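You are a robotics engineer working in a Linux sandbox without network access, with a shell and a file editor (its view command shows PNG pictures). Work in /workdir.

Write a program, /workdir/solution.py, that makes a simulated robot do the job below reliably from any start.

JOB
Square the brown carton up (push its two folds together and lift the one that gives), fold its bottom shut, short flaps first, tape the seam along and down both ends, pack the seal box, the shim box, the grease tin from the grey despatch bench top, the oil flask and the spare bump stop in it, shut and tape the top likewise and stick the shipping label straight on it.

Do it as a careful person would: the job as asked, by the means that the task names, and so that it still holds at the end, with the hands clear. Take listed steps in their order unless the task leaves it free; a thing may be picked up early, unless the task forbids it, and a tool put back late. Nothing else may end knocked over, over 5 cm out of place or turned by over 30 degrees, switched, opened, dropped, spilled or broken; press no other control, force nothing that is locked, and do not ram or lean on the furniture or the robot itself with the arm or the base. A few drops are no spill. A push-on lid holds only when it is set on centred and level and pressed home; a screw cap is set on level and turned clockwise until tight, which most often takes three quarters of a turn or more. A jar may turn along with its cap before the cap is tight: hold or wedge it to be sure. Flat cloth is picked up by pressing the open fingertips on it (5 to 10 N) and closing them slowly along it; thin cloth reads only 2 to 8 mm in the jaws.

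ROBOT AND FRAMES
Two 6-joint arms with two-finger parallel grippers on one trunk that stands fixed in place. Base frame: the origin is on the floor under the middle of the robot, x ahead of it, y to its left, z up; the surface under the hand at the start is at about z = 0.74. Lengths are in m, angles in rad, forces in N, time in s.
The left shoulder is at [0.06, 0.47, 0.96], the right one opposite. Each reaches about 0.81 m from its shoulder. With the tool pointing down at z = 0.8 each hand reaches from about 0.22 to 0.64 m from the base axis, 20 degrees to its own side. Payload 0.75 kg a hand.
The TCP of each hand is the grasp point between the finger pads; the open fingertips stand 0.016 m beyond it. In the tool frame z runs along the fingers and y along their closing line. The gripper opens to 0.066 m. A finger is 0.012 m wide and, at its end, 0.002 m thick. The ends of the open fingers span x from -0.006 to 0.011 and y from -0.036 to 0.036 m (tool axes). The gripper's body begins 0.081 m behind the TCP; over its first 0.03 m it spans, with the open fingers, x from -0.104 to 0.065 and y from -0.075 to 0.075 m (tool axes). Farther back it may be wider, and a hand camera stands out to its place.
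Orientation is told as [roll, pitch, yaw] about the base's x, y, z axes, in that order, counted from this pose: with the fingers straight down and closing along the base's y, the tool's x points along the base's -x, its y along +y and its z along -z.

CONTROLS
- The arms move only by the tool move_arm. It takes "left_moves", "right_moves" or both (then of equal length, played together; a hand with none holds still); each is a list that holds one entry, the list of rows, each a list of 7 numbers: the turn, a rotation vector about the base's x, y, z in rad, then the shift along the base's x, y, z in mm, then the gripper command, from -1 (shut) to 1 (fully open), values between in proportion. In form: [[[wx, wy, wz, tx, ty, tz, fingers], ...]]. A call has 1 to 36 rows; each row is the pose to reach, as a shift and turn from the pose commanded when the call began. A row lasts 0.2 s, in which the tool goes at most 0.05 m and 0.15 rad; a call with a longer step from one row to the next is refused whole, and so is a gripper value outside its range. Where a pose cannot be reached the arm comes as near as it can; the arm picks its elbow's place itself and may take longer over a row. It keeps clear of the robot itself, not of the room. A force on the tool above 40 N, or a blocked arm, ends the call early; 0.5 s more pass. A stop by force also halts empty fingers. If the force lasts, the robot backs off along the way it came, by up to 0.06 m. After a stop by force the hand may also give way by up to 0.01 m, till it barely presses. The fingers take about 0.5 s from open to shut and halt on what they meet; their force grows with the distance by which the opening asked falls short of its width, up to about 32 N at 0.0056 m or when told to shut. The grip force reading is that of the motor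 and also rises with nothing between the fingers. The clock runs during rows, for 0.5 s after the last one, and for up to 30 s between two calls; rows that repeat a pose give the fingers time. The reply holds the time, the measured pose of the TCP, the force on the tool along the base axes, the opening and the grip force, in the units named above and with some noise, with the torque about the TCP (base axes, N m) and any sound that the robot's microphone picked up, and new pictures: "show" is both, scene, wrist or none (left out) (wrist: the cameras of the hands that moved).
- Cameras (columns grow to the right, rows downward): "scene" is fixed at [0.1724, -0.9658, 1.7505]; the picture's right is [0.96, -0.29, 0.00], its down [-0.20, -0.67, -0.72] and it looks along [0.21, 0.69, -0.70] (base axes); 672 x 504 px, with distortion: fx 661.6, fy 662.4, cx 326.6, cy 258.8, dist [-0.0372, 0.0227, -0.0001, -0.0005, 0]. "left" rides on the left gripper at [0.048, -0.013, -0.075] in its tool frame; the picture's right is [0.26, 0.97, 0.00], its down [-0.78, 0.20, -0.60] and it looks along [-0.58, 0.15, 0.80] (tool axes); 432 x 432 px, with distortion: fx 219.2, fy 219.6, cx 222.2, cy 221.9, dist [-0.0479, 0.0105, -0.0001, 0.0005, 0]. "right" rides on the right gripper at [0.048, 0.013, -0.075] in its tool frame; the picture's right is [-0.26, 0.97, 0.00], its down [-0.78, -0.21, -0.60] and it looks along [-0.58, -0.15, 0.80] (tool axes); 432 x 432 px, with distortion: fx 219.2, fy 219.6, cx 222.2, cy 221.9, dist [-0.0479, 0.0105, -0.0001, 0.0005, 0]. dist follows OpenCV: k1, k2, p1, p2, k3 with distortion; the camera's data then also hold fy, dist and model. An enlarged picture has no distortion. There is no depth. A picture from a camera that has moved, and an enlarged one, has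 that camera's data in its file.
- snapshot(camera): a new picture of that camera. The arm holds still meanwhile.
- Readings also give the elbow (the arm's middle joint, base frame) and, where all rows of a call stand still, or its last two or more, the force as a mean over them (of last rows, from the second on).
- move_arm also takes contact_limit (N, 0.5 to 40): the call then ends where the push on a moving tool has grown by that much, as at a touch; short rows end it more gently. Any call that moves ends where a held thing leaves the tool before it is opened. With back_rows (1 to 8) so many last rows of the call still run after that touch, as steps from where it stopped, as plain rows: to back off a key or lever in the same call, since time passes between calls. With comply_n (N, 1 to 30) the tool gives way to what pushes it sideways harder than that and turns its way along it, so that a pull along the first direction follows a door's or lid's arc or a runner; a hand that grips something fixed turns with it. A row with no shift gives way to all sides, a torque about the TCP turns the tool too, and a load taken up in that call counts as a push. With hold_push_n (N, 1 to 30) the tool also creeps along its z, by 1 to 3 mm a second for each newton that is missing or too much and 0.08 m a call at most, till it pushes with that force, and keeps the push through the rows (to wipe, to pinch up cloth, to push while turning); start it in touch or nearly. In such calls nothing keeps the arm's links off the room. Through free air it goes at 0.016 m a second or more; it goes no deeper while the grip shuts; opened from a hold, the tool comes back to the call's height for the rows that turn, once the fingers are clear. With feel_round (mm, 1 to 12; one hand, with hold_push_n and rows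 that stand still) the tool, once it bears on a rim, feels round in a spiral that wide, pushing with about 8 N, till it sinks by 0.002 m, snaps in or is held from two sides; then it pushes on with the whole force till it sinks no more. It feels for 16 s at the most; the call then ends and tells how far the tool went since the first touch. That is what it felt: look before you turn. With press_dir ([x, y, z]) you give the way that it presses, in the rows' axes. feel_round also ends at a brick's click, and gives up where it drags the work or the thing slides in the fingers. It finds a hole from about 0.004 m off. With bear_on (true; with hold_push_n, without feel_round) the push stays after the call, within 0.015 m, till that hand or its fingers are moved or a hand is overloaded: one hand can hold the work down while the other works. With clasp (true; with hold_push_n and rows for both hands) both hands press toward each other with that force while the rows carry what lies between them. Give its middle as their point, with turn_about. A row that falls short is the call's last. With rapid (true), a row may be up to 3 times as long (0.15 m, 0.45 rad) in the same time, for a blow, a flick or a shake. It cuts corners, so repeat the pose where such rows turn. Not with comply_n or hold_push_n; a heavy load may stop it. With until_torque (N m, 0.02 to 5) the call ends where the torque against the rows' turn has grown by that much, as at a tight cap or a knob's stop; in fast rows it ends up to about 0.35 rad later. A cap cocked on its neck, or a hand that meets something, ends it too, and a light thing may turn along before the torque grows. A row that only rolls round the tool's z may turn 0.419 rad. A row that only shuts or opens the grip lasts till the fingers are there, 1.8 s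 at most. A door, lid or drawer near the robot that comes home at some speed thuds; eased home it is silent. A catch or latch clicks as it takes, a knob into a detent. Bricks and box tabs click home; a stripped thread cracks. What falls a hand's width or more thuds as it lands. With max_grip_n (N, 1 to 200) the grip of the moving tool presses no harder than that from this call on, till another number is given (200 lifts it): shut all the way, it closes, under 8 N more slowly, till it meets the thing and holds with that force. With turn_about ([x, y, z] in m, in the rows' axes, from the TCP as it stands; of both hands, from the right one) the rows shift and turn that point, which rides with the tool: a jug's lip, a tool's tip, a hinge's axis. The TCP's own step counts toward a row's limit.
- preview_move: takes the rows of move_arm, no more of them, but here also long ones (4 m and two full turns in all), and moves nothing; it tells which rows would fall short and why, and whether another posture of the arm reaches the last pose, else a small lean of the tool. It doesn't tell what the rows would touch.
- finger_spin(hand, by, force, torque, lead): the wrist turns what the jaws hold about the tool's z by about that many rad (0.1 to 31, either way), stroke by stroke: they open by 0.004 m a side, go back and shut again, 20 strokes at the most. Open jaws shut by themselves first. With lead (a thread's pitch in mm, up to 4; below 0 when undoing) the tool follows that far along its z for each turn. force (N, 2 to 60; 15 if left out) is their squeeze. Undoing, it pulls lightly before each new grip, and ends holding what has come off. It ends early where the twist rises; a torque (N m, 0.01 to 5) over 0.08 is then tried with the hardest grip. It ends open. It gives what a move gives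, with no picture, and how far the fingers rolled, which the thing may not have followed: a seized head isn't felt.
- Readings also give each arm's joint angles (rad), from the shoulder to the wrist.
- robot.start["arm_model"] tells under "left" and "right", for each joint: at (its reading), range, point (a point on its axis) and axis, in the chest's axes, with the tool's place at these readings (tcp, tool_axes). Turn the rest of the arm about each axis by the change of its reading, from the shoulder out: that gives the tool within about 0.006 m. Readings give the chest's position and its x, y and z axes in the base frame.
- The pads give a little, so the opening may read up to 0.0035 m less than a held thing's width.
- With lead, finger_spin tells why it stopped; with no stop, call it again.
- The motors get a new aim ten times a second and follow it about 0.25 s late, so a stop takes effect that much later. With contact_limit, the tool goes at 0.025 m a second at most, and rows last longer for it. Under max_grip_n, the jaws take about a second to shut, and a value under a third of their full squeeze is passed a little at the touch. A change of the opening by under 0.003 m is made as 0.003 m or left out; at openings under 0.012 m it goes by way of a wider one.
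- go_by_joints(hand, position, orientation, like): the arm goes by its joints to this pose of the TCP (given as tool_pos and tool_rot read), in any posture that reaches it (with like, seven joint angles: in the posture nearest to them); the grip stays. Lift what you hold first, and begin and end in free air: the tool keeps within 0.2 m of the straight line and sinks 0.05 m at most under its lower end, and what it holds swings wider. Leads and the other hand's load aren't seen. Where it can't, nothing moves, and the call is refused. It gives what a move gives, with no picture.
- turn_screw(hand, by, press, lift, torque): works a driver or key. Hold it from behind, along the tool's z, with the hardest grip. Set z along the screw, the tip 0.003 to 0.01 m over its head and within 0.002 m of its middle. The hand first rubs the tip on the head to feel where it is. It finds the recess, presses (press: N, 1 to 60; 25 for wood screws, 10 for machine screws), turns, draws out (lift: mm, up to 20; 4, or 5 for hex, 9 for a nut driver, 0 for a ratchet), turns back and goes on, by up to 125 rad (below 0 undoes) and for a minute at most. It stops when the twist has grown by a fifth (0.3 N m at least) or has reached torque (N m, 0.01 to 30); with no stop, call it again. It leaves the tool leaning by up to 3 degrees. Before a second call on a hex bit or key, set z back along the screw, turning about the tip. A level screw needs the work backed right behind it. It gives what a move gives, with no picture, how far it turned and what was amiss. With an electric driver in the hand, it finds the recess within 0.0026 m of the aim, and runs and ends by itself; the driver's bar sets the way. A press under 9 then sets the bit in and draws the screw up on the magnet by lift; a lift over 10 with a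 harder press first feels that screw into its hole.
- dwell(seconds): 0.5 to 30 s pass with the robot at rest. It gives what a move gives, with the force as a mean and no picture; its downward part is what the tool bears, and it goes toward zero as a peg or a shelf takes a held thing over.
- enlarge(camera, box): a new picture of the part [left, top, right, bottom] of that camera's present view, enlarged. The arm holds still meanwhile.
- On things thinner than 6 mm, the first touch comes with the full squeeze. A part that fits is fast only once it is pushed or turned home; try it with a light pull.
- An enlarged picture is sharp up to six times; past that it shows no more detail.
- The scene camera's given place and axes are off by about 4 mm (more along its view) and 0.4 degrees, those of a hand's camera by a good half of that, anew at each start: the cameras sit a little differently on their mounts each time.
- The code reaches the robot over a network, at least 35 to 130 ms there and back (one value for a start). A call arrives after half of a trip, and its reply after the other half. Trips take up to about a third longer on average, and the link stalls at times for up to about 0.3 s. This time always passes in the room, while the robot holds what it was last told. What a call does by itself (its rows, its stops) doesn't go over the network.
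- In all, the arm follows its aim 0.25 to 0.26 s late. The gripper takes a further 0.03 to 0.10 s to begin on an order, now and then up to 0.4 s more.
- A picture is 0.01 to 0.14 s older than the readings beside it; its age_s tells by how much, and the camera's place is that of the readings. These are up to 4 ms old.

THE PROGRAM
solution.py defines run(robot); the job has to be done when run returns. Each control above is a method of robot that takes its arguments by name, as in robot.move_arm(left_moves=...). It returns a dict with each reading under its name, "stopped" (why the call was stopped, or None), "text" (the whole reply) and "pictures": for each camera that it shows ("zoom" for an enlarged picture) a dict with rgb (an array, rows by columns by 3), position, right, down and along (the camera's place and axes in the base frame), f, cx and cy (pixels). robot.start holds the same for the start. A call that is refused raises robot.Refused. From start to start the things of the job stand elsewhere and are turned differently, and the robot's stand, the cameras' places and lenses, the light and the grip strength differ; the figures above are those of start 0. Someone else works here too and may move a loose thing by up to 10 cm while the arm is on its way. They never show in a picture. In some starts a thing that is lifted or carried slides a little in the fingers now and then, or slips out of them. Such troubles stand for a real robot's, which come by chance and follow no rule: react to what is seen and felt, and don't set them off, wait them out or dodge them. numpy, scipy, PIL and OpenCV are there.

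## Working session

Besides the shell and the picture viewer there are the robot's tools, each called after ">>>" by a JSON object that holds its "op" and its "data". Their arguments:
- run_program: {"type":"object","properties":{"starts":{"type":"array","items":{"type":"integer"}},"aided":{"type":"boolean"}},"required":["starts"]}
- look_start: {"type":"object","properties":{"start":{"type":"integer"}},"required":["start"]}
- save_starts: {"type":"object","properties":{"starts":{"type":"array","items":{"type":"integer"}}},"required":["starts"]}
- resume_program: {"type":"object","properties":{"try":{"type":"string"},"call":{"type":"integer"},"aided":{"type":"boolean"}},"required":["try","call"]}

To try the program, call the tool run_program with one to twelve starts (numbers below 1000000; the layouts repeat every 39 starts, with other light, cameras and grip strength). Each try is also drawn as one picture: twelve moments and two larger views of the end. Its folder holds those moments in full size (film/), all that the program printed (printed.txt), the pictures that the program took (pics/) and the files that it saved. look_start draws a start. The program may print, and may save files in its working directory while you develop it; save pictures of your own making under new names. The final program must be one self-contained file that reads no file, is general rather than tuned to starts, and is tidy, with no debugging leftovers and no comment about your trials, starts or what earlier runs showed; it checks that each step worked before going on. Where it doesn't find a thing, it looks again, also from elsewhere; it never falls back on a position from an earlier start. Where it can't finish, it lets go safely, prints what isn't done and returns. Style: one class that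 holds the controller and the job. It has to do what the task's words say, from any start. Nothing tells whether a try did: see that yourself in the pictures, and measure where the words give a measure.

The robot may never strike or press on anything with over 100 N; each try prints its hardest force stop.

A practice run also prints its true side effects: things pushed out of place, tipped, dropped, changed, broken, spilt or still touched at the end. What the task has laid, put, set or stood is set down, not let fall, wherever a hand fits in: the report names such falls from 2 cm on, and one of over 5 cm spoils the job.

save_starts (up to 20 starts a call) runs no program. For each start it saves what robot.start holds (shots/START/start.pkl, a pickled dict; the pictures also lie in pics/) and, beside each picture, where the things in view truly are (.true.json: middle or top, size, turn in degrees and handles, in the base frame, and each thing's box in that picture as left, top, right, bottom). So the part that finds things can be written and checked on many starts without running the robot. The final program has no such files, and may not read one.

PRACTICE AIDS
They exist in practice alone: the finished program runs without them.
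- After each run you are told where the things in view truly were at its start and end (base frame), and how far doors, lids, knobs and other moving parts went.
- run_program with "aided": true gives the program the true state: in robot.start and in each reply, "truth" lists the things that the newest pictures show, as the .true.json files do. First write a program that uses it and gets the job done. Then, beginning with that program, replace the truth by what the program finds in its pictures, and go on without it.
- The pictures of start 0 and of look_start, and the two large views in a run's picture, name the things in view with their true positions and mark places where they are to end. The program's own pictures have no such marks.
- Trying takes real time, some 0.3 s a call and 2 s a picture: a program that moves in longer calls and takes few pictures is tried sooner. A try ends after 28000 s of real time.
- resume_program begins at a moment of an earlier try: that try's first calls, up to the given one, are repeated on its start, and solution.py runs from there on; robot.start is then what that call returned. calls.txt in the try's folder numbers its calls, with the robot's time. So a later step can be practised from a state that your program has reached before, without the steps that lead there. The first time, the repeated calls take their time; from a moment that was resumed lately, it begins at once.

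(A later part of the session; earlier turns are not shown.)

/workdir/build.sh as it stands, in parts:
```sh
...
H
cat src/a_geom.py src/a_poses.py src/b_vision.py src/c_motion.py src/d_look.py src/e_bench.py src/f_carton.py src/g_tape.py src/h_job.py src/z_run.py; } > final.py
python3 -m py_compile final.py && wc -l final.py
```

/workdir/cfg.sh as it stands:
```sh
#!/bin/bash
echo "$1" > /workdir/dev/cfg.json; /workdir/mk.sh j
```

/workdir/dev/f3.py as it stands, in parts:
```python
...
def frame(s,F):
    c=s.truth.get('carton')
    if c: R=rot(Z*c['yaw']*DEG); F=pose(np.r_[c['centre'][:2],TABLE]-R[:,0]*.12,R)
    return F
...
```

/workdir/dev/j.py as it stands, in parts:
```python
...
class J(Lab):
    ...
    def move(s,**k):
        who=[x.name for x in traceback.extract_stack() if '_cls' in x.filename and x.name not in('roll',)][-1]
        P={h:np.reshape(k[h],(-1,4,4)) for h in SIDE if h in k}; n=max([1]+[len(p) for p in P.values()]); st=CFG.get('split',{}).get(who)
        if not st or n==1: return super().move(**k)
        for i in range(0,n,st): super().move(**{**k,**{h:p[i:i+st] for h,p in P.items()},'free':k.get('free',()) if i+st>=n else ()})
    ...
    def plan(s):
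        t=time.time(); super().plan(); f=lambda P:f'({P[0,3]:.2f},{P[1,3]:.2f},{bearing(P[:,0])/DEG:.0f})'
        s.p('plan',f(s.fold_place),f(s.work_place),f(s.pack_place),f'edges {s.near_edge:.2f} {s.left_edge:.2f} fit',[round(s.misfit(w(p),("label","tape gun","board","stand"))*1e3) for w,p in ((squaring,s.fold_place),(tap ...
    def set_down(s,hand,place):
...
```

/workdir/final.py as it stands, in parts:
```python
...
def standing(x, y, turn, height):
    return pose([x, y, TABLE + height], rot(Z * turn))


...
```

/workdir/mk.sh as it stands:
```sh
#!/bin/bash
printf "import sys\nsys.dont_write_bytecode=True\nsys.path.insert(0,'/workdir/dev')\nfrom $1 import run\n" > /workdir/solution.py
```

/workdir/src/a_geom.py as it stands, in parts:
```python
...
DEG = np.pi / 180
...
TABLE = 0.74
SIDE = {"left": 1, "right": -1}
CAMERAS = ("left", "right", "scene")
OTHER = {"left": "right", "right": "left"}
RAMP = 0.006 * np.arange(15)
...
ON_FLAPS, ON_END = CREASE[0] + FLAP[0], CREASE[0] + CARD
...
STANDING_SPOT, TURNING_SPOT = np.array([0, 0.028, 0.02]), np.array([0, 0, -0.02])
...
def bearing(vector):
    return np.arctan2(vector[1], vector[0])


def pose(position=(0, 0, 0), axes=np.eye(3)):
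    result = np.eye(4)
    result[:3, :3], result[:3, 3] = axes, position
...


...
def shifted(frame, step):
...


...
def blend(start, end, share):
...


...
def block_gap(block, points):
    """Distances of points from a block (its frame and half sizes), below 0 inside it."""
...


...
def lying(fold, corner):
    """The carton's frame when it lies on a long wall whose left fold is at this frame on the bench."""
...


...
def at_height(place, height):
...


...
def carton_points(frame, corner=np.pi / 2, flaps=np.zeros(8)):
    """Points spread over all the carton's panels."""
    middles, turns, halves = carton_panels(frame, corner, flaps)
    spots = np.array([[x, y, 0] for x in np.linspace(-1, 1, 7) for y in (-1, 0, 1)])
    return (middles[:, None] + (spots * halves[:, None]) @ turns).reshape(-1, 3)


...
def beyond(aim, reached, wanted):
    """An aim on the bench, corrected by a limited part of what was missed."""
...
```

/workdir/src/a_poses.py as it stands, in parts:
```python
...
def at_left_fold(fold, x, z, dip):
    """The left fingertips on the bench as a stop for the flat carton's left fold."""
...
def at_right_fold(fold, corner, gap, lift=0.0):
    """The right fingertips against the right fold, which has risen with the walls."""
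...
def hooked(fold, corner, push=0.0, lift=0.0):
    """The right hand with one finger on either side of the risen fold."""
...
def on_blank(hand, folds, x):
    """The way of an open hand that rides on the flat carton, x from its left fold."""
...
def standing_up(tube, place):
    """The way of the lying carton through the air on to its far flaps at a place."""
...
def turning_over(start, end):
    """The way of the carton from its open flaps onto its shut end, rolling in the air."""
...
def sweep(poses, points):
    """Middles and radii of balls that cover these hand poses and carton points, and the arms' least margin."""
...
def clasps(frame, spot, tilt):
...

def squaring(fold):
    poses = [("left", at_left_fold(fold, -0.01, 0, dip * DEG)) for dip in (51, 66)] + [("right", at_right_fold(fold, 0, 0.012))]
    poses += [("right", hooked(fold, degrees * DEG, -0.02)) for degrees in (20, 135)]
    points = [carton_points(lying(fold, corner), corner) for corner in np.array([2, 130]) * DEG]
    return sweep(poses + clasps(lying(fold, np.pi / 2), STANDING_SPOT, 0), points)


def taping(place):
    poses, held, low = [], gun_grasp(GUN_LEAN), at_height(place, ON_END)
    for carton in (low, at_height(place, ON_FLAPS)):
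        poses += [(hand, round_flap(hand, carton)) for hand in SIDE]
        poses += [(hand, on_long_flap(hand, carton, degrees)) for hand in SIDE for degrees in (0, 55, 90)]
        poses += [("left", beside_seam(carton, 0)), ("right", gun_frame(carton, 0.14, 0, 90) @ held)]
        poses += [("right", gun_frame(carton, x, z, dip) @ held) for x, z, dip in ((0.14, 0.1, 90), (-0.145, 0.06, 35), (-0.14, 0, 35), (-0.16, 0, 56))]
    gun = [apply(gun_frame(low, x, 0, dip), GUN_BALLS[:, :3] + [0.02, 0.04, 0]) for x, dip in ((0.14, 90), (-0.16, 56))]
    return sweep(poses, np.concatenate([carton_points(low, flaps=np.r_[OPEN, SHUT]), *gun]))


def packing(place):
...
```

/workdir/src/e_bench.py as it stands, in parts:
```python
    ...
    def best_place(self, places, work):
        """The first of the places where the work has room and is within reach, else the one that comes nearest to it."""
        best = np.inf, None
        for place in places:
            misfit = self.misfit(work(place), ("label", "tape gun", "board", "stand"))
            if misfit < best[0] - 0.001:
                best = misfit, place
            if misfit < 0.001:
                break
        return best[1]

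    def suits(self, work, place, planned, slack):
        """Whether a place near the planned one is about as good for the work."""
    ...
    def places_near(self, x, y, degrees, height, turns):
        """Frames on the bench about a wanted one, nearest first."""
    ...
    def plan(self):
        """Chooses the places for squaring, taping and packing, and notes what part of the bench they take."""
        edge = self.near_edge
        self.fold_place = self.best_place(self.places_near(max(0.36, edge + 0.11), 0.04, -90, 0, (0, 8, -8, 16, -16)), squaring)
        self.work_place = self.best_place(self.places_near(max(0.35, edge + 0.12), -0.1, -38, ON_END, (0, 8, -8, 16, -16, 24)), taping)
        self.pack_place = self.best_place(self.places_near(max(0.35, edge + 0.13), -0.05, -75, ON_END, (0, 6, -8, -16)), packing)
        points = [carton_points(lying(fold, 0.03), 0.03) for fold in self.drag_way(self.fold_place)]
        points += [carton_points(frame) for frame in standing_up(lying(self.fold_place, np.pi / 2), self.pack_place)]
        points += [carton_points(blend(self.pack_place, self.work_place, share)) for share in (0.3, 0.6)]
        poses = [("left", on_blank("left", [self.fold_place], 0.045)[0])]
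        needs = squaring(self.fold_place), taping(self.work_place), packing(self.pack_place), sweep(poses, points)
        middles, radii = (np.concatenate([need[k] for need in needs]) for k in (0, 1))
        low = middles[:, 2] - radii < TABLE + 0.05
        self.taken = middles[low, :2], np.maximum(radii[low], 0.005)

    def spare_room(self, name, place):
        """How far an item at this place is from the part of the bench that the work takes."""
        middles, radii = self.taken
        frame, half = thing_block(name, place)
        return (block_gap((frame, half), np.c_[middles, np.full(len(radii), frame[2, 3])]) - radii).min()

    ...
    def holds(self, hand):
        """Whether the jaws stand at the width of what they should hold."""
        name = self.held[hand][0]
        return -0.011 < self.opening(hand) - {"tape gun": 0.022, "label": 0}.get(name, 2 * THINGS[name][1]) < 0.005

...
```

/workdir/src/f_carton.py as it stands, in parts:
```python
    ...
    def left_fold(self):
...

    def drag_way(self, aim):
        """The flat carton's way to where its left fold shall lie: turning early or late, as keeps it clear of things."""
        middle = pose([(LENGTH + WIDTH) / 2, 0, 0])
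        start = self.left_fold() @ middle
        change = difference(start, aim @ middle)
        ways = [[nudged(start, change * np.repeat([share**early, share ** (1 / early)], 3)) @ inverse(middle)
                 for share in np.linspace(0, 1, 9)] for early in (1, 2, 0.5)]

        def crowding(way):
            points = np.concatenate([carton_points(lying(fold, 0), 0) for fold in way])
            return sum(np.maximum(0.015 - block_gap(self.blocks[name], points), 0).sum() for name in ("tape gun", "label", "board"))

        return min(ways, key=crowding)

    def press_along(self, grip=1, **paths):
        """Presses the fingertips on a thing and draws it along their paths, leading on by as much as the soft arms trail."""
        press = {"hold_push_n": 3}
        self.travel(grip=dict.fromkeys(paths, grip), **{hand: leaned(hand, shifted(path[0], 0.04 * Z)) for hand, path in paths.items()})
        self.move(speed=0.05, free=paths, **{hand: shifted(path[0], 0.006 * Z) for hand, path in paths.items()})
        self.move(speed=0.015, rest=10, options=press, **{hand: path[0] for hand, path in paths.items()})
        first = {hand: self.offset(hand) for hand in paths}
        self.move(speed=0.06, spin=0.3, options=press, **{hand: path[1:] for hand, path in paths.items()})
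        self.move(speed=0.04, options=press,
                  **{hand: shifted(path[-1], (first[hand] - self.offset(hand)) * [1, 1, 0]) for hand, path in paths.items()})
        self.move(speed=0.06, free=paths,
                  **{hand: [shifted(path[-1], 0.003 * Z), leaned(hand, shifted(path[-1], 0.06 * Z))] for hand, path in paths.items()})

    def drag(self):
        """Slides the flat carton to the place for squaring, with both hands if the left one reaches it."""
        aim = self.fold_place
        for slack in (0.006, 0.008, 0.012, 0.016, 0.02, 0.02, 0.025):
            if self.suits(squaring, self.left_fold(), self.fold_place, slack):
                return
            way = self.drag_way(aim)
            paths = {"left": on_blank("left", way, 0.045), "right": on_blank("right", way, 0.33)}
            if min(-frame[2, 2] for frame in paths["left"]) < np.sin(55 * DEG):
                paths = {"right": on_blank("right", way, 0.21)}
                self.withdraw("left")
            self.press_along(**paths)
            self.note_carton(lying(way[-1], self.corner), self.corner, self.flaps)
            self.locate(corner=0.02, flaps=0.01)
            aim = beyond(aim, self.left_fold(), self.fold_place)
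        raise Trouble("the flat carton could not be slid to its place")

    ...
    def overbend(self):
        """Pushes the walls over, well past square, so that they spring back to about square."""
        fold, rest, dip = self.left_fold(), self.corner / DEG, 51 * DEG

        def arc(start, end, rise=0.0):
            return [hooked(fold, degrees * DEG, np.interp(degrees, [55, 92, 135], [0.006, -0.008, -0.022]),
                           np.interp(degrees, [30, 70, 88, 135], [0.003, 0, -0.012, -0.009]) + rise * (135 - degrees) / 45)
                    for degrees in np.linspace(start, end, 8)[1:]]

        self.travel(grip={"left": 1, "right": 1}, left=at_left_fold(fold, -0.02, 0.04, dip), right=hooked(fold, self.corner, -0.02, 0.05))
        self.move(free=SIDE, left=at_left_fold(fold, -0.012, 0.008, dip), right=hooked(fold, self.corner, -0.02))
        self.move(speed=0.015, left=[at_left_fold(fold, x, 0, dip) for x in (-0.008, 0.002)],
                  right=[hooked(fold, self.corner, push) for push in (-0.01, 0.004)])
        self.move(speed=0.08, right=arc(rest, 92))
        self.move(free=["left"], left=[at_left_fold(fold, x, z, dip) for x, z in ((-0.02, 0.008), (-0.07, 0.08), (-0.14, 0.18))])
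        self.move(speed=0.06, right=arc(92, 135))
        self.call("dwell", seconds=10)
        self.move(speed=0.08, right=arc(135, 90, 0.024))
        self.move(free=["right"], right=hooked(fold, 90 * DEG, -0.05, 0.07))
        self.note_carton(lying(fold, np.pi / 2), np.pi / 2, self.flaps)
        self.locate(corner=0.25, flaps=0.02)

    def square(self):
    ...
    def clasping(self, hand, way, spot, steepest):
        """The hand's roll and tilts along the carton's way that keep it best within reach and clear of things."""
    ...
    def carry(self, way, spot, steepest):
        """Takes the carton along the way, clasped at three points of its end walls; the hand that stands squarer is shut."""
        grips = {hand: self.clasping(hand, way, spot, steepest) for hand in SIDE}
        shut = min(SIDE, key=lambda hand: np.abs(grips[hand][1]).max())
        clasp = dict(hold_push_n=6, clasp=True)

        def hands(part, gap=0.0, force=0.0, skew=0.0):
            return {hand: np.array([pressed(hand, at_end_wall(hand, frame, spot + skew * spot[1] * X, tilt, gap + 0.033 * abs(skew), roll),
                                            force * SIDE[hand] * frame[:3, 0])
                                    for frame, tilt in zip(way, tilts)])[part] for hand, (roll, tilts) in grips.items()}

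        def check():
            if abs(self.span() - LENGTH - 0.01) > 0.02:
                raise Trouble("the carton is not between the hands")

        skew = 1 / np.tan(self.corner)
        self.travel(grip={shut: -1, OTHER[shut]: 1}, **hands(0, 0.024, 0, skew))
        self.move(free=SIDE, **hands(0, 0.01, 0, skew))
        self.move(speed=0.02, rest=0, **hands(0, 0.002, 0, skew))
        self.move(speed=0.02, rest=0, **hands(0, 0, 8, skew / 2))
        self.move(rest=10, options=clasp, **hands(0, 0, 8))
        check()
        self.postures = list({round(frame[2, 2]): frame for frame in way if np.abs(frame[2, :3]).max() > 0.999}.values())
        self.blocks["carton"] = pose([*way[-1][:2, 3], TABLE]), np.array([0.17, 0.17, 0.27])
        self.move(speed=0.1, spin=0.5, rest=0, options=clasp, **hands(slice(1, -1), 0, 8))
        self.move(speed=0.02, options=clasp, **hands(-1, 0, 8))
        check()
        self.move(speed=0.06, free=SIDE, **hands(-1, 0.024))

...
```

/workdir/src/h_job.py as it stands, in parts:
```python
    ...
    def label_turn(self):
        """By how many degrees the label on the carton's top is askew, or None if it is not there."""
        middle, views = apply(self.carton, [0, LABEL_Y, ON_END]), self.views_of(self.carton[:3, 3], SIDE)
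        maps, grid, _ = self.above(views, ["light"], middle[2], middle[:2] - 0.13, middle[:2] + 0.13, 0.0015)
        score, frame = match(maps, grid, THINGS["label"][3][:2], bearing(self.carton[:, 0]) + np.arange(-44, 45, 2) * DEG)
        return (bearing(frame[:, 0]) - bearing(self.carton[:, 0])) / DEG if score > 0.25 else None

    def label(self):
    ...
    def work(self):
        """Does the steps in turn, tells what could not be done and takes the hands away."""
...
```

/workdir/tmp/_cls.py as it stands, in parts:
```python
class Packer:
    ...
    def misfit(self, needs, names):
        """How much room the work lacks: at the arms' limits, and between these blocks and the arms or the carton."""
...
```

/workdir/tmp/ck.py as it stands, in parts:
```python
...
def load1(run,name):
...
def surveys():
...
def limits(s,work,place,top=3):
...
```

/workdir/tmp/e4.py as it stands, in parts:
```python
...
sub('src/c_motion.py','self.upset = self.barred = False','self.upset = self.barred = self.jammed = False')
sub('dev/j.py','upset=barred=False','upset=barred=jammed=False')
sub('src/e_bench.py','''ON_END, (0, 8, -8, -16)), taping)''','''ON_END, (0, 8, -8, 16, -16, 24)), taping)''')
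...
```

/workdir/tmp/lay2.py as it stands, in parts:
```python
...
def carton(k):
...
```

View /workdir/tmp/m1.png

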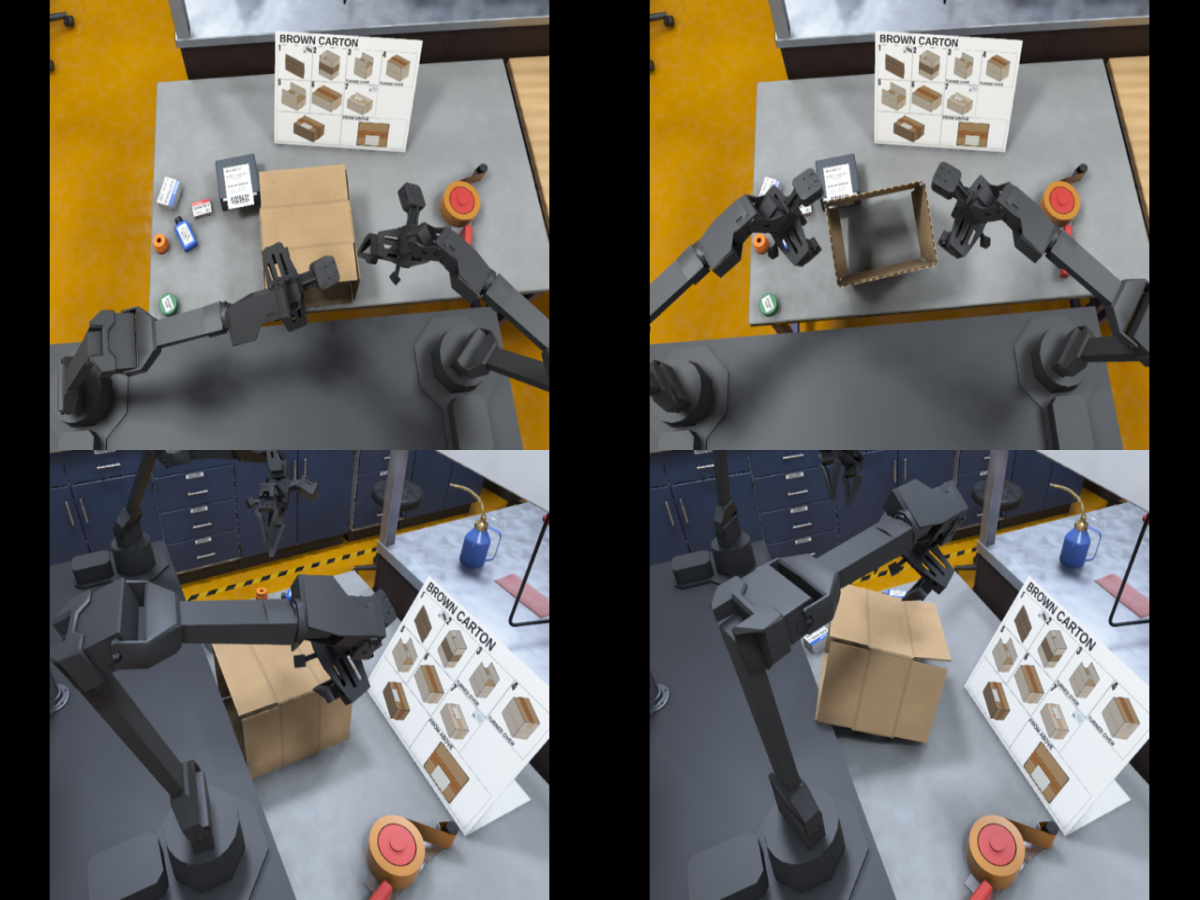

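```bash
cd /workdir && grep -B6 -A3 "RECOVER" runs/108_start15/log.txt | grep -v share | cut -c1-200 | sed -n '1,9p;20,26p'; echo; grep -A22 "CK clear" runs/108_start5/log.txt | grep -v share | cut -c1-170; echo; grep -A6 "CK clear" runs/108_start7/log.txt | cut -c1-200; grep sight runs/108_start{4,5,7,11,21}/log.txt | cut -c1-150
```

```text
[247 440] locate [ 0.372 -0.104] -34 err [ 2. -1.  1. -1.] moved [4. 4. 4.] th 88/88 [90 90 90 90] [90 96 90 90  1  0  0  0]
[250 444] find tape gun [ 0.498 -0.443] 1 err [ 6. -1.] 0 
[253 452] find tape gun [ 0.495 -0.441] 1 err [3. 1.] 0 
[256 455] find tape gun [ 0.496 -0.442] 1 err [ 4. -0.] 0 
[259 462] RECOVER the tape gun was not gripped ['attempt', 'seal', 'take_gun']
[259 462] L [ 0.347 -0.087  0.944] e[10. -4. 29.] F[ 2  0 18] o0.0655 R [ 0.456 -0.46   0.765] e[ 1. -0.  0.] F[0 1 2] o0.0493
[267 474] locate [ 0.363 -0.095] -33 err [ 3. -1.  0. -1.] moved [-10.   9.   0.] th 88/88 [56 89 76 90] [53 96 53 89  0  0  1  0]
[278 493] locate [ 0.362 -0.095] -33 err [ 2. -1.  0. -0.] moved [-1.  0.  0.] th 88/88 [90 90 90 90] [90 96 90 90  0  0  1  0]
[281 498] find tape gun [ 0.501 -0.442] 1 err [ 5. -0.] 0 
[336 591] L [ 0.329 -0.071  0.944] e[ 7. -7. 28.] F[ 1 -1 19] o0.0658 R [ 0.462 -0.457  0.765] e[ 1. -0.  0.] F[-5 -2  4] o0.0497
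[356 618] locate [ 0.349 -0.076] -32 err [ 3. -1.  0. -0.] moved [-6.  9.  1.] th 88/88 [54 90 87 90] [53 96 53 89  0  0  2  0]
[367 641] locate [ 0.348 -0.076] -32 err [ 3. -0.  1. -1.] moved [-1.  0. -0.] th 88/88 [90 90 90 90] [90 96 90 90  1  0  2  0]
[370 645] find tape gun [ 0.507 -0.441] -1 err [ 5. -2.] -1 
[373 653] find tape gun [ 0.506 -0.44 ] -1 err [ 4. -1.] -1 
[377 657] find tape gun [ 0.506 -0.439] -1 err [ 4. -0.] -1 
[380 664] RECOVER the tape gun was not gripped ['attempt', 'seal', 'take_gun']

[180 279] CK clear 180 real 142
[193 305] locate [ 0.379 -0.286] -112 err [-2. -3. -1.  0.] moved [ 11. -63. -30.] th 2/2 [0 0 0 0] [0 0 0 0 0 0 0 0]
[206 329] locate [ 0.381 -0.252] -111 err [-2. -3. -1. -0.] moved [  9. -54. -36.] th 2/2 [0 0 0 0] [0 0 0 0 0 0 0 0]
[225 358] locate [ 0.383 -0.216] -110 err [-3. -4. -1.  0.] moved [  7. -46. -41.] th 1/2 [ 0 -1  1  0] [0 0 0 0 0 0 0 0]
[238 385] locate [ 0.36  -0.193] -77 err [-3. -4. -1.  0.] moved [-19. -36. -15.] th 2/2 [0 0 0 0] [0 0 0 0 0 0 0 0]
[250 403] locate [ 0.383 -0.187] -65 err [-2. -5. -0. -0.] moved [-1. -3.  1.] th 2/2 [0 0 0 1] [0 0 0 0 0 0 0 0]
[262 421] locate [ 0.386 -0.202] -73 err [-3. -4. -0.  0.] moved [ 4.  6. -0.] th 2/2 [ 0 -1  1  1] [0 0 0 0 0 0 0 0]
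[274 439] locate [ 0.375 -0.221] -80 err [-3. -4.  1.  0.] moved [ 6.  4. -1.] th 2/2 [ 1 -1  1  1] [ 0  0  0  0  0  0 -1  0]
[274 439] RECOVER the flat carton could not be slid to its place ['attempt', 'square', 'drag']
[274 439] L [ 0.305 -0.066  0.993] e[-1. -2.  3.] F[ 1 -3 -4] o0.0659 R [ 0.24  -0.339  0.99 ] e[ 1. -0. -0.] F[6 2 2] o0.0659
[282 448] locate [ 0.375 -0.221] -80 err [-3. -4.  1.  0.] moved [0. 0. 0.] th 2/2 [ 1 -1  1  1] [ 0  0  0  0  0  0 -1  0]
[286 459]   open_blank 0.4201 L [ 0.335 -0.     0.754] e[13. 14. -1.] F[-12  27  14] o0.0657 R [ 0.41  -0.424  0.759] e[  4. -16.   2.] F[ 7 -8 -5] o0.0659
[298 477] locate [ 0.372 -0.218] -80 err [-3. -4.  0.  0.] moved [-3.  3. -0.] th 2/2 [ 1 -1  1  1] [ 0  0  0  0  0  0 -1  0]
[302 488]   open_blank 0.4198 L [0.334 0.002 0.754] e[14. 14. -1.] F[-11  25  13] o0.0659 R [ 0.408 -0.421  0.758] e[  5. -15.   2.] F[ 6 -9  0] o0.0659

[169 265] CK clear 169 real 135
[176 282] RECOVER row 4 (left hand): the force on the tool passed its limit at 40 N  ['square', 'drag', 'press_along', 'move', 'play']
[176 282] L [ 0.355 -0.096  0.767] e[0. 0. 0.] F[  8 -15   0] o0.0660 R [ 0.339 -0.376  0.768] e[0. 0. 0.] F[ 0 -1  5] o0.0660
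[184 291] locate [ 0.351 -0.247] -91 err [ 0.  3. -1. -0.] moved [-91. -39.   1.] th 2/2 [0 0 0 0] [0 0 0 0 0 0 0 0]
[184 291]   share 1.00
[190 304]   open_blank 0.4197 L [ 0.354 -0.024  0.754] e[25. 17.  2.] F[-10  26  12] o0.0660 R [ 0.346 -0.454  0.756] e[  1. -10.  -0.] F[  3 -10  -4] o0.0660
[202 321] locate [ 0.349 -0.244] -90 err [ 0.  3. -1. -0.] moved [-3.  3.  0.] th 2/2 [1 0 0 0] [0 0 0 0 0 0 0 0]
runs/108_start4/log.txt:[401 671] sight 0.82 [ -0.8  -2.4  -0.2  -0.2 -13.2  -0.5] err (array([-1., -6., -0.]), array([ 0., -0.,  1.]))
runs/108_start4/log.txt:[716 1180] sight 0.79 [  4.5  -2.6  -0.4  -0.  -13.   -0.2] err (array([-2., -2., -0.]), array([ 0.,  0., -3.]))
runs/108_start5/log.txt:[411 707] sight 0.76 [  2.4  -1.4   2.4  -0.4 -15.7  -0.5] err (array([-2., -5., -0.]), array([ 1., -1., -1.]))
runs/108_start5/log.txt:[738 1247] sight 0.76 [  2.6  -1.1  -3.5   0.2 -11.2  -0.5] err (array([-1., -5.,  0.]), array([ 0., -1., -1.]))
runs/108_start7/log.txt:[347 604] sight 0.72 [ -1.8   0.9  -1.    0.1 -11.9  -0.1] err (array([-3.,  2., -0.]), array([ 0.,  0., -0.]))
runs/108_start7/log.txt:[652 1105] sight 0.75 [ -2.5  -1.4  -0.8  -0.  -11.8  -0.1] err (array([-1.,  5., -1.]), array([ 0., -0., -4.]))
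runs/108_start11/log.txt:[279 484] sight 0.82 [ -6.9  -0.1  -3.4   0.  -10.1   0.2] err (array([ 2., -6., -1.]), array([-0., -0.,  3.]))
runs/108_start11/log.txt:[578 977] sight 0.80 [ -8.4   0.5   2.7  -0.4 -15.1   0.4] err (array([ 3., -1., -2.]), array([ 0., -1., -3.]))
runs/108_start21/log.txt:[244 430] sight 0.85 [ -6.3  -0.3  -4.7  -0.  -10.6  -0.1] err (array([ 0., -1., -1.]), array([ 0., -0., -2.]))
runs/108_start21/log.txt:[539 926] sight 0.82 [ -3.4   0.5  -2.7   0.  -12.4  -0.3] err (array([-0., -4., -1.]), array([-0.,  0.,  2.]))
```

```bash
cd /workdir && python3 - <<'E'
import sys; sys.path.insert(0,'tmp'); from sub import *
sub('src/h_job.py','''        return (bearing(frame[:, 0]) - bearing(self.carton[:, 0])) / DEG if score > 0.25 else None
''','''        if score < 0.25 or np.linalg.norm(frame[:3, 3] - middle) > 0.04:
            return None
        return (bearing(frame[:, 0]) - bearing(self.carton[:, 0])) / DEG
''')
sub('src/h_job.py','middle[:2] - 0.13, middle[:2] + 0.13, 0.0015)','middle[:2] - 0.11, middle[:2] + 0.11, 0.0015)')
sub('src/e_bench.py','{"tape gun": 0.022, "label": 0}','{"tape gun": 0.026, "label": 0}')
sub('src/a_geom.py','for x in np.linspace(-1, 1, 7) for y in (-1, 0, 1)])','for x in np.linspace(-1, 1, 11) for y in np.linspace(-1, 1, 4)])')
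between('src/a_poses.py','def squaring(fold):','def taping(place):','''def joined(*needs):
    middles, radii, margins = zip(*needs)
    return np.concatenate(middles), np.concatenate(radii), min(margins)


def overbending(fold, slide):
    fold = fold @ pose(slide * X)
    poses = [("left", at_left_fold(fold, 0, 0, 51 * DEG)), ("right", hooked(fold, 135 * DEG, -0.02))]
    points = [carton_points(lying(fold, corner), corner) for corner in np.array([90, 115, 138]) * DEG]
    return sweep(poses + clasps(lying(fold, np.pi / 2), STANDING_SPOT, 0), points)


def squaring(fold, slide):
    poses = [("left", at_left_fold(fold, -0.01, 0, dip * DEG)) for dip in (51, 62)]
    poses += [("right", at_right_fold(fold, 0, 0.012)), ("right", hooked(fold, 20 * DEG, -0.02))]
    return joined(sweep(poses, [carton_points(lying(fold, corner), corner) for corner in np.array([2, 80]) * DEG]), overbending(fold, slide))


''')
sub('src/e_bench.py','''        self.fold_place = self.best_place(self.places_near(max(0.36, edge + 0.11), 0.04, -90, 0, (0, 8, -8, 16, -16)), squaring)
''','''        folds = self.places_near(max(0.36, edge + 0.11), 0.04, -90, 0, (0, 8, -8, 16, -16))
        self.fold_place, self.slide = self.best_place(product(folds, (0, 0.04, 0.08)), lambda choice: squaring(*choice))
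''')
between('src/e_bench.py','''        points = [carton_points(lying(fold, 0.03), 0.03) for fold in self.drag_way(self.fold_place)]''','''    def spare_room''','''        points = [carton_points(lying(fold, 0.03), 0.03) for fold in self.drag_way(self.fold_place)]
        points += [carton_points(frame) for frame in standing_up(lying(self.fold_place, np.pi / 2), self.pack_place)]
        points += [carton_points(blend(self.pack_place, self.work_place, share)) for share in (0.3, 0.6)]
        between = sweep([("left", on_blank("left", [self.fold_place], 0.045)[0])], points)
        middles, radii, _ = joined(squaring(self.fold_place, 0), taping(self.work_place), packing(self.pack_place), between)
        low = middles[:, 2] - radii < TABLE + 0.05
        self.taken = middles[low, :2], np.maximum(radii[low], 0.005)

''')
sub('src/f_carton.py','''        press = {"hold_push_n": 3}''','''        press = {"hold_push_n": 6 / len(paths)}''')
sub('src/f_carton.py','self.suits(squaring, self.left_fold(), self.fold_place, slack)','self.suits(partial(squaring, slide=self.slide), self.left_fold(), self.fold_place, slack)')
sub('src/f_carton.py','''            aim = beyond(aim, self.left_fold(), self.fold_place)
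''','''            if "left" in paths:
                aim = beyond(aim, self.left_fold(), self.fold_place)
''')
sub('src/f_carton.py','''        self.move(speed=0.08, right=arc(rest, 92))
''','''        self.move(speed=0.08, right=arc(rest, 92))
        slide = self.best_place(np.arange(0, 0.11, 0.02), partial(overbending, fold))
        if slide:
            fold = fold @ pose(slide * X)
            self.move(speed=0.04, left=at_left_fold(fold, 0.003, 0, dip), right=arc(rest, 92)[-1])
''')
sub('src/f_carton.py','''"""Pushes the walls over, well past square, so that they spring back to about square."""''','''"""Pushes the walls over, well past square, so that they spring back to about square.

        Where they would lean on the feeder, the carton is first slid away from it.
        """''')
sub('src/f_carton.py','''        def crowding(way):
            points = np.concatenate([carton_points(lying(fold, 0), 0) for fold in way])
            return sum(np.maximum(0.015 - block_gap(self.blocks[name], points), 0).sum() for name in ("tape gun", "label", "board"))

        return min(ways, key=crowding)
''','''        return min(ways, key=lambda way: self.crowding([lying(fold, 0) for fold in way], 0))
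''')
sub('src/f_carton.py','''    def drag_way(self, aim):''','''    def crowding(self, frames, corner):
        """By how much, summed over these frames, the carton comes too near to what stands fast."""
        points = np.array([carton_points(frame, corner, self.flaps) for frame in frames])
        return sum(np.maximum(0.02 - block_gap(self.blocks[name], points).min(axis=1), 0).sum() for name in FIXTURES)

    def drag_way(self, aim):''')
sub('src/f_carton.py','''        grips = {hand: self.clasping(hand, way, spot, steepest) for hand in SIDE}
''','''        aloft = {lift: [shifted(frame, lift * Z) for frame in way[1:-1]] for lift in np.arange(0, 0.08, 0.015)}
        way = [way[0], *aloft[min(aloft, key=lambda lift: self.crowding(aloft[lift], np.pi / 2) + 0.2 * lift)], way[-1]]
        grips = {hand: self.clasping(hand, way, spot, steepest) for hand in SIDE}
''')
sub('src/e_bench.py','''work(place), ("label", "tape gun", "board", "stand"))''','''work(place), FIXTURES)''')
sub('src/a_geom.py','''OTHER = {''','''FIXTURES = ("label", "tape gun", "board", "stand")
OTHER = {''')
sub('dev/j.py','''((squaring,s.fold_place),''','''((partial(squaring,slide=s.slide),s.fold_place),''')
sub('dev/j.py','''f(s.pack_place),f'edges''','''f(s.pack_place),f'slide {s.slide} t{time.time()-t:.0f} edges''')
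E
grep -n "def carry" -A3 src/f_carton.py | head -5; ./cfg.sh '{"fatal":6,"rolls":0}'; cat > tmp/t42.py <<'E'
from ck import *
S=surveys()
for k in map(int,sys.argv[1:]):
    s=S[k]; print(k,end=' '); s.plan()
    print('    ',limits(s,partial(squaring,slide=s.slide),s.fold_place,4))
    tube=lying(s.fold_place@pose(s.slide*X),np.pi/2)
    for way in (standing_up(tube,s.pack_place),turning_over(at_height(s.pack_place,ON_FLAPS),shifted(s.pack_place,-.005*X))):
        print('    ',[round(1e3*s.crowding([shifted(f,l*Z) for f in way[1:-1]],np.pi/2)+200*l) for l in np.arange(0,.08,.015)],end='')
    print()
E
cd tmp && python3 t42.py 0 4 5 7 10 13 17 25
```

```text
143:    def carry(self, way, spot, steepest):
144-        """Takes the carton along the way, clasped at three points of its end walls; the hand that stands squarer is shut."""
145-        aloft = {lift: [shifted(frame, lift * Z) for frame in way[1:-1]] for lift in np.arange(0, 0.08, 0.015)}
146-        way = [way[0], *aloft[min(aloft, key=lambda lift: self.crowding(aloft[lift], np.pi / 2) + 0.2 * lift)], way[-1]]
0 [65 117] plan (0.36,0.04,-90) (0.36,-0.10,-38) (0.37,-0.03,-83) slide 0 t0 edges 0.24 0.40 fit [0, 0, 0]Traceback (most recent call last):
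  File "/workdir/tmp/t42.py", line 5, in <module>
    print('    ',limits(s,partial(squaring,slide=s.slide),s.fold_place,4))
                 ~~~~~~^^^^^^^^^^^^^^^^^^^^^^^^^^^^^^^^^^^^^^^^^^^^^^^^^^
  File "/workdir/tmp/ck.py", line 16, in limits
    g=work.__globals__; old=g['sweep']
      ^^^^^^^^^^^^^^^^
AttributeError: 'functools.partial' object has no attribute '__globals__'
```

```bash
cd /workdir/tmp && sed -i "s/g=work.__globals__/g=sweep.__globals__/" ck.py && time python3 t42.py 0 4 5 7 10 13 17 25
```

```text
0 [65 117] plan (0.36,0.04,-90) (0.36,-0.10,-38) (0.37,-0.03,-83) slide 0 t0 edges 0.24 0.40 fit [0, 0, 0]
     
     [0, 3, 6, 9, 12, 15]     [0, 3, 6, 9, 12, 15]
4 [63 101] plan (0.34,-0.08,-90) (0.35,-0.12,-38) (0.35,-0.05,-83) slide 0.08 t7 edges 0.19 0.25 fit [11, 2, 0]
     carton:label 6 carton:label 10 0l:joint2 18
     [38, 20, 6, 9, 12, 15]     [23, 9, 6, 9, 12, 15]
5 [66 112] plan (0.34,-0.04,-90) (0.37,-0.10,-38) (0.35,-0.05,-83) slide 0.08 t4 edges 0.18 0.30 fit [8, 0, 0]
     carton:label 13 carton:label 14 2r:tape gun 15
     [18, 6, 6, 9, 12, 15]     [8, 3, 6, 9, 12, 15]
7 [63 102] plan (0.34,0.02,-90) (0.37,-0.10,-38) (0.35,-0.05,-83) slide 0.08 t1 edges 0.20 0.36 fit [1, 0, 0]
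     
     [37, 20, 6, 9, 12, 15]     [25, 11, 6, 9, 12, 15]
10 [68 127] plan (0.32,-0.06,-90) (0.35,-0.12,-38) (0.31,-0.07,-83) slide 0.08 t14 edges 0.18 0.30 fit [26, 9, 4]
     carton:stand 1 carton:stand 1 carton:label 5 carton:label 6
     [75, 48, 28, 31, 33, 28]     [109, 48, 27, 15, 14, 15]
13 [63 112] plan (0.34,0.02,-90) (0.37,-0.10,-38) (0.33,-0.05,-83) slide 0.08 t4 edges 0.20 0.40 fit [5, 0, 0]
     0l:label 16 carton:label 18 2l:label 18 2r:tape gun 19
     [29, 16, 6, 9, 12, 15]     [39, 14, 6, 9, 12, 15]
17 [64 106] plan (0.34,0.02,-82) (0.37,-0.10,-30) (0.36,-0.03,-83) slide 0.08 t4 edges 0.23 0.36 fit [11, 0, 0]
     carton:label 6 carton:label 9 0l:joint5 19
     [14, 12, 6, 9, 12, 15]     [10, 3, 6, 9, 12, 15]
25 [63 112] plan (0.44,0.04,-90) (0.43,-0.06,-38) (0.44,0.01,-69) slide 0.04 t5 edges 0.33 0.35 fit [0, 23, 0]
     
     [0, 3, 6, 9, 12, 15]     [0, 3, 6, 9, 12, 15]
real	0m40.674s
user	0m40.730s
sys	0m0.083s
```

```bash
cd /workdir/tmp && cat > t43.py <<'E'
from ck import *
for k,F in ((17,standing(.354,.018,-83*DEG,0)),(10,standing(.305,-.071,-87*DEG,0))):
    s=load1(f'108_start{k}','square'); print(k,s.blocks['label'][0][:3,3].round(3),bearing(s.blocks['label'][0][:,0])/DEG)
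    for sl in np.arange(0,.13,.02): print(f'  {sl:.2f}',round(1e3*s.misfit(overbending(F,sl),FIXTURES)),limits(s,partial(overbending,F),sl,4))
s=load1('108_start17','survey')
for x in (.32,.34):
  for y in (.02,0,-.02,-.04):
    for t in (-82,-90):
        F=standing(x,y,t*DEG,0); print(x,y,t,round(1e3*s.misfit(squaring(F,.08),FIXTURES)),limits(s,partial(squaring,F),.08,4))
E
python3 t43.py
```

```text
17 [0.549 0.083 0.74 ] 6.0
  0.00 20 carton:label -7
  0.02 18 carton:label -4
  0.04 18 carton:label -4
  0.06 18 carton:label -4
  0.08 18 carton:label -4
  0.10 13 carton:label 4
  0.12 6 carton:label 13 3r:tape gun 19
10 [0.484 0.018 0.74 ] 14.999999999999998
  0.00 38 carton:label -17 carton:stand -15 0l:joint5 18
  0.02 36 carton:label -15 carton:stand -14
  0.04 34 carton:stand -13 carton:label -11 2l:label 20
  0.06 30 carton:stand -12 carton:label -5
  0.08 26 carton:stand -11 carton:label 6 3r:tape gun 16
  0.10 32 carton:stand -10 3r:tape gun -3 carton:label 17
  0.12 43 3r:tape gun -16 carton:stand -9 0l:joint2 11
0.32 0.02 -82 15 carton:stand 3 carton:stand 3 0l:joint5 14 1l:joint5 17
0.32 0.02 -90 18 carton:stand 1 carton:stand 1 2r:tape gun 9
0.32 0 -82 18 carton:stand 3 carton:stand 3 2r:tape gun 9 0l:joint5 15
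0.32 0 -90 19 carton:stand 1 carton:stand 1 2r:tape gun 8 3r:tape gun 16
0.32 -0.02 -82 20 carton:stand 3 carton:stand 3 2r:tape gun 6 0l:joint5 13
0.32 -0.02 -90 27 3r:tape gun -3 carton:stand 1 carton:stand 1 2r:tape gun 5
0.32 -0.04 -82 32 2r:tape gun -8 3r:tape gun -5 carton:stand 3 carton:stand 3
0.32 -0.04 -90 38 3r:tape gun -16 2r:tape gun -3 carton:stand 1 carton:stand 1
0.34 0.02 -82 11 carton:label 6 carton:label 9 0l:joint5 19
0.34 0.02 -90 14 carton:label 8 2r:tape gun 10 carton:label 11
0.34 0 -82 13 carton:label 9 2r:tape gun 11 carton:label 12 0l:joint5 19
0.34 0 -90 13 2r:tape gun 8 carton:label 14 carton:label 17
0.34 -0.02 -82 13 2r:tape gun 8 carton:label 16 0l:joint5 17 3r:tape gun 19
0.34 -0.02 -90 21 2r:tape gun -1 3r:tape gun 2
0.34 -0.04 -82 26 2r:tape gun -5 3r:tape gun -1 0l:joint5 16
0.34 -0.04 -90 35 3r:tape gun -15 2r:tape gun -11 3r:tape gun 17
```

```bash
cd /workdir && for d in runs/10[578]_*; do echo -n "$(basename $d) "; grep -B3 "CK square" $d/log.txt | grep locate | tail -1 | sed 's/.*locate//' | cut -c1-130; done
```

```text
105_start1  [ 0.432 -0.074] -96 err [-2. -3. -0. -0.] moved [ 8. 13. -2.] th 93/93 [2 2 0 1] [ 0  0  0  0  0  0 -1  1]
105_start11  [ 0.371 -0.04 ] -87 err [ 1. -3. -0. -0.] moved [ 5. 12.  1.] th 93/93 [ 1 -1  1  1] [ 0  0  0  0  0  0 -1  1]
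105_start14  [ 0.359 -0.06 ] -91 err [-2.  2.  0.  0.] moved [ 6. 16.  1.] th 93/93 [ 3  4 -1  2] [0 0 0 0 0 0 0 0]
105_start3  [ 0.393 -0.05 ] -90 err [-2. -1.  0.  0.] moved [ 6. 18.  1.] th 94/93 [0 1 0 1] [0 0 0 0 0 0 0 0]
105_start5  [ 0.356 -0.183] -93 err [-4. -4. -0. -0.] moved [ 7. 11. -3.] th 93/93 [ 9  0  0 -7] [ 0  0  0  0  0  0 -1  1]
105_start6  [ 0.374 -0.066] -83 err [-4. -4.  1. -0.] moved [ 2. 18. -0.] th 93/93 [0 1 1 1] [0 0 0 0 0 0 0 0]
105_start8  [ 0.379 -0.069] -95 err [1. 4. 0. 0.] moved [ 6. 16.  0.] th 93/93 [0 0 0 0] [0 0 0 0 1 1 0 0]
105_start9  [ 0.354 -0.086] -89 err [-5.  0.  0. -0.] moved [ 5. 18.  0.] th 94/93 [0 0 0 0] [0 0 0 0 0 0 0 0]
107_start0  [ 0.369 -0.052] -95 err [ 5. -5.  0. -0.] moved [ 8. 17.  0.] th 93/93 [0 0 0 0] [0 0 0 0 1 0 0 0]
107_start15  [ 0.372 -0.003] -92 err [ 3. -2.  0. -0.] moved [ 6. 16.  1.] th 93/93 [1 0 0 0] [1 0 0 0 1 0 0 0]
107_start16  [ 0.369 -0.096] -88 err [ 4.  5. -0. -0.] moved [ 3. 17.  4.] th 93/93 [1 0 0 1] [0 0 0 1 1 0 0 1]
107_start17  [ 0.368 -0.084] -81 err [-2.  8. -0.  0.] moved [ 3. 21.  1.] th 97/97 [0 0 0 1] [0 0 0 0 0 0 0 0]
107_start18  [ 0.369 -0.144] -87 err [0. 2. 0. 0.] moved [ 7. 15.  1.] th 93/93 [0 0 0 0] [0 0 0 0 0 0 0 0]
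107_start19  [ 0.389 -0.06 ] -87 err [-7.  2.  0. -0.] moved [ 7. 15.  1.] th 93/93 [0 0 0 0] [0 0 0 0 0 0 0 0]
107_start20  [ 0.381 -0.09 ] -84 err [-1. -4.  0. -0.] moved [ 7. 16.  1.] th 94/93 [1 0 1 1] [0 0 0 0 0 0 0 0]
107_start21  [ 0.374 -0.06 ] -90 err [-0. -0.  0.  0.] moved [ 5. 15.  0.] th 93/93 [0 0 1 0] [0 0 0 0 0 0 0 0]
108_start10  [ 0.315 -0.19 ] -90 err [-4. -1. -0.  0.] moved [ 4.  6. -3.] th 93/92 [0 0 0 0] [ 1  0  0  1  0  0 -8 12]
108_start11  [ 0.367 -0.024] -95 err [ 1. -3.  0. -0.] moved [ 4. 10. -2.] th 93/93 [0 0 0 0] [ 1  0  0  0  0  0 -1  1]
108_start15  [ 0.368 -0.003] -90 err [ 2. -1.  0.  0.] moved [ 8. 17.  1.] th 93/93 [0 0 0 0] [0 0 0 0 1 0 0 0]
108_start17  [ 0.374 -0.104] -89 err [-1.  8. -0.  0.] moved [ 4.  2. -6.] th 92/92 [0 0 0 1] [  1  -1   0   1   1   0 -11  16]
108_start21  [ 0.389 -0.051] -93 err [-0. -1. -0.  0.] moved [ 7. 16.  0.] th 93/93 [0 0 0 0] [0 0 0 1 0 0 0 1]
108_start4  [ 0.351 -0.238] -90 err [-3. -1.  0. -0.] moved [ 7. 16.  0.] th 93/93 [0 1 1 2] [1 0 0 0 0 0 0 0]
108_start5  [ 0.362 -0.121] -79 err [-3. -4.  0. -0.] moved [ 5. 15.  0.] th 93/93 [ 1 -1  0  2] [ 0  0  0  0  0  0 -1  0]
108_start7  [ 0.358 -0.138] -90 err [ 0.  3. -0. -0.] moved [10. 17.  0.] th 93/93 [1 0 0 0] [0 0 0 0 0 0 0 1]
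```

```bash
cd /workdir && python3 - <<'E'
import sys; sys.path.insert(0,'tmp'); from sub import *
between('src/a_poses.py','def overbending(fold, slide):','def squaring','''def overbending(fold):
    """The room for pushing the walls over, in which the carton drifts a little, and for clasping it afterwards."""
    fold = fold @ pose([-0.016, 0.007, 0])
    poses = [("left", at_left_fold(fold, 0.016, 0, 51 * DEG)), ("right", hooked(fold, 135 * DEG, -0.02))]
    points = [carton_points(lying(fold, corner), corner) for corner in np.array([90, 115, 138]) * DEG]
    return sweep(poses + clasps(lying(fold, np.pi / 2), STANDING_SPOT, 0), points)


''')
sub('src/a_poses.py','overbending(fold, slide))','overbending(fold @ pose(slide * X)))')
between('src/f_carton.py','''        slide = self.best_place(np.arange(0, 0.11''','''        self.move(free=["left"], left=[at_left_fold(fold, x, z, dip)''','''        places = [fold @ pose([x, y, 0]) for x in np.arange(0, 0.11, 0.02) for y in (0, -0.015)]
        fold = self.best_place(places, overbending)
        if fold is not places[0]:
            self.move(speed=0.04, left=at_left_fold(fold, 0.003, 0, dip), right=arc(rest, 92)[-1])
''')
E
./cfg.sh '{"fatal":6,"rolls":0,"stop":"short1"}'; cd tmp; python3 t42.py 4 5 7 10 13 17
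```

```text
4 [63 101] plan (0.34,-0.08,-90) (0.35,-0.12,-38) (0.35,-0.05,-83) slide 0.08 t6 edges 0.19 0.25 fit [17, 2, 0]
     carton:label -2 carton:label 10 0l:joint2 16
     [38, 20, 6, 9, 12, 15]     [23, 9, 6, 9, 12, 15]
5 [66 112] plan (0.34,-0.08,-90) (0.37,-0.10,-38) (0.35,-0.05,-83) slide 0.08 t4 edges 0.18 0.30 fit [10, 0, 0]
     2r:tape gun 11 0l:joint2 16
     [17, 6, 6, 9, 12, 15]     [8, 3, 6, 9, 12, 15]
7 [63 102] plan (0.34,-0.00,-90) (0.37,-0.10,-38) (0.35,-0.05,-83) slide 0.08 t1 edges 0.20 0.36 fit [1, 0, 0]
     
     [36, 19, 6, 9, 12, 15]     [25, 11, 6, 9, 12, 15]
10 [68 127] plan (0.32,-0.06,-90) (0.35,-0.12,-38) (0.31,-0.07,-83) slide 0.08 t14 edges 0.18 0.30 fit [30, 9, 4]
     carton:label -5 carton:stand 1 carton:label 5 0l:label 7
     [75, 48, 28, 31, 33, 28]     [109, 48, 27, 15, 14, 15]
13 [63 112] plan (0.34,0.02,-90) (0.37,-0.10,-38) (0.33,-0.05,-83) slide 0.08 t4 edges 0.20 0.40 fit [12, 0, 0]
     carton:label 6 2l:label 15 0l:label 16 2r:tape gun 19
     [29, 16, 6, 9, 12, 15]     [39, 14, 6, 9, 12, 15]
17 [64 106] plan (0.34,0.02,-82) (0.37,-0.10,-30) (0.36,-0.03,-83) slide 0.04 t4 edges 0.23 0.36 fit [14, 0, 0]
     carton:label 2 carton:label 6 0l:joint5 19
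     [24, 16, 11, 14, 12, 15]     [10, 3, 6, 9, 12, 15]
```

```bash
cd /workdir && ./cfg.sh '{"fatal":6,"rolls":0}'
```

```text
(no output)
```

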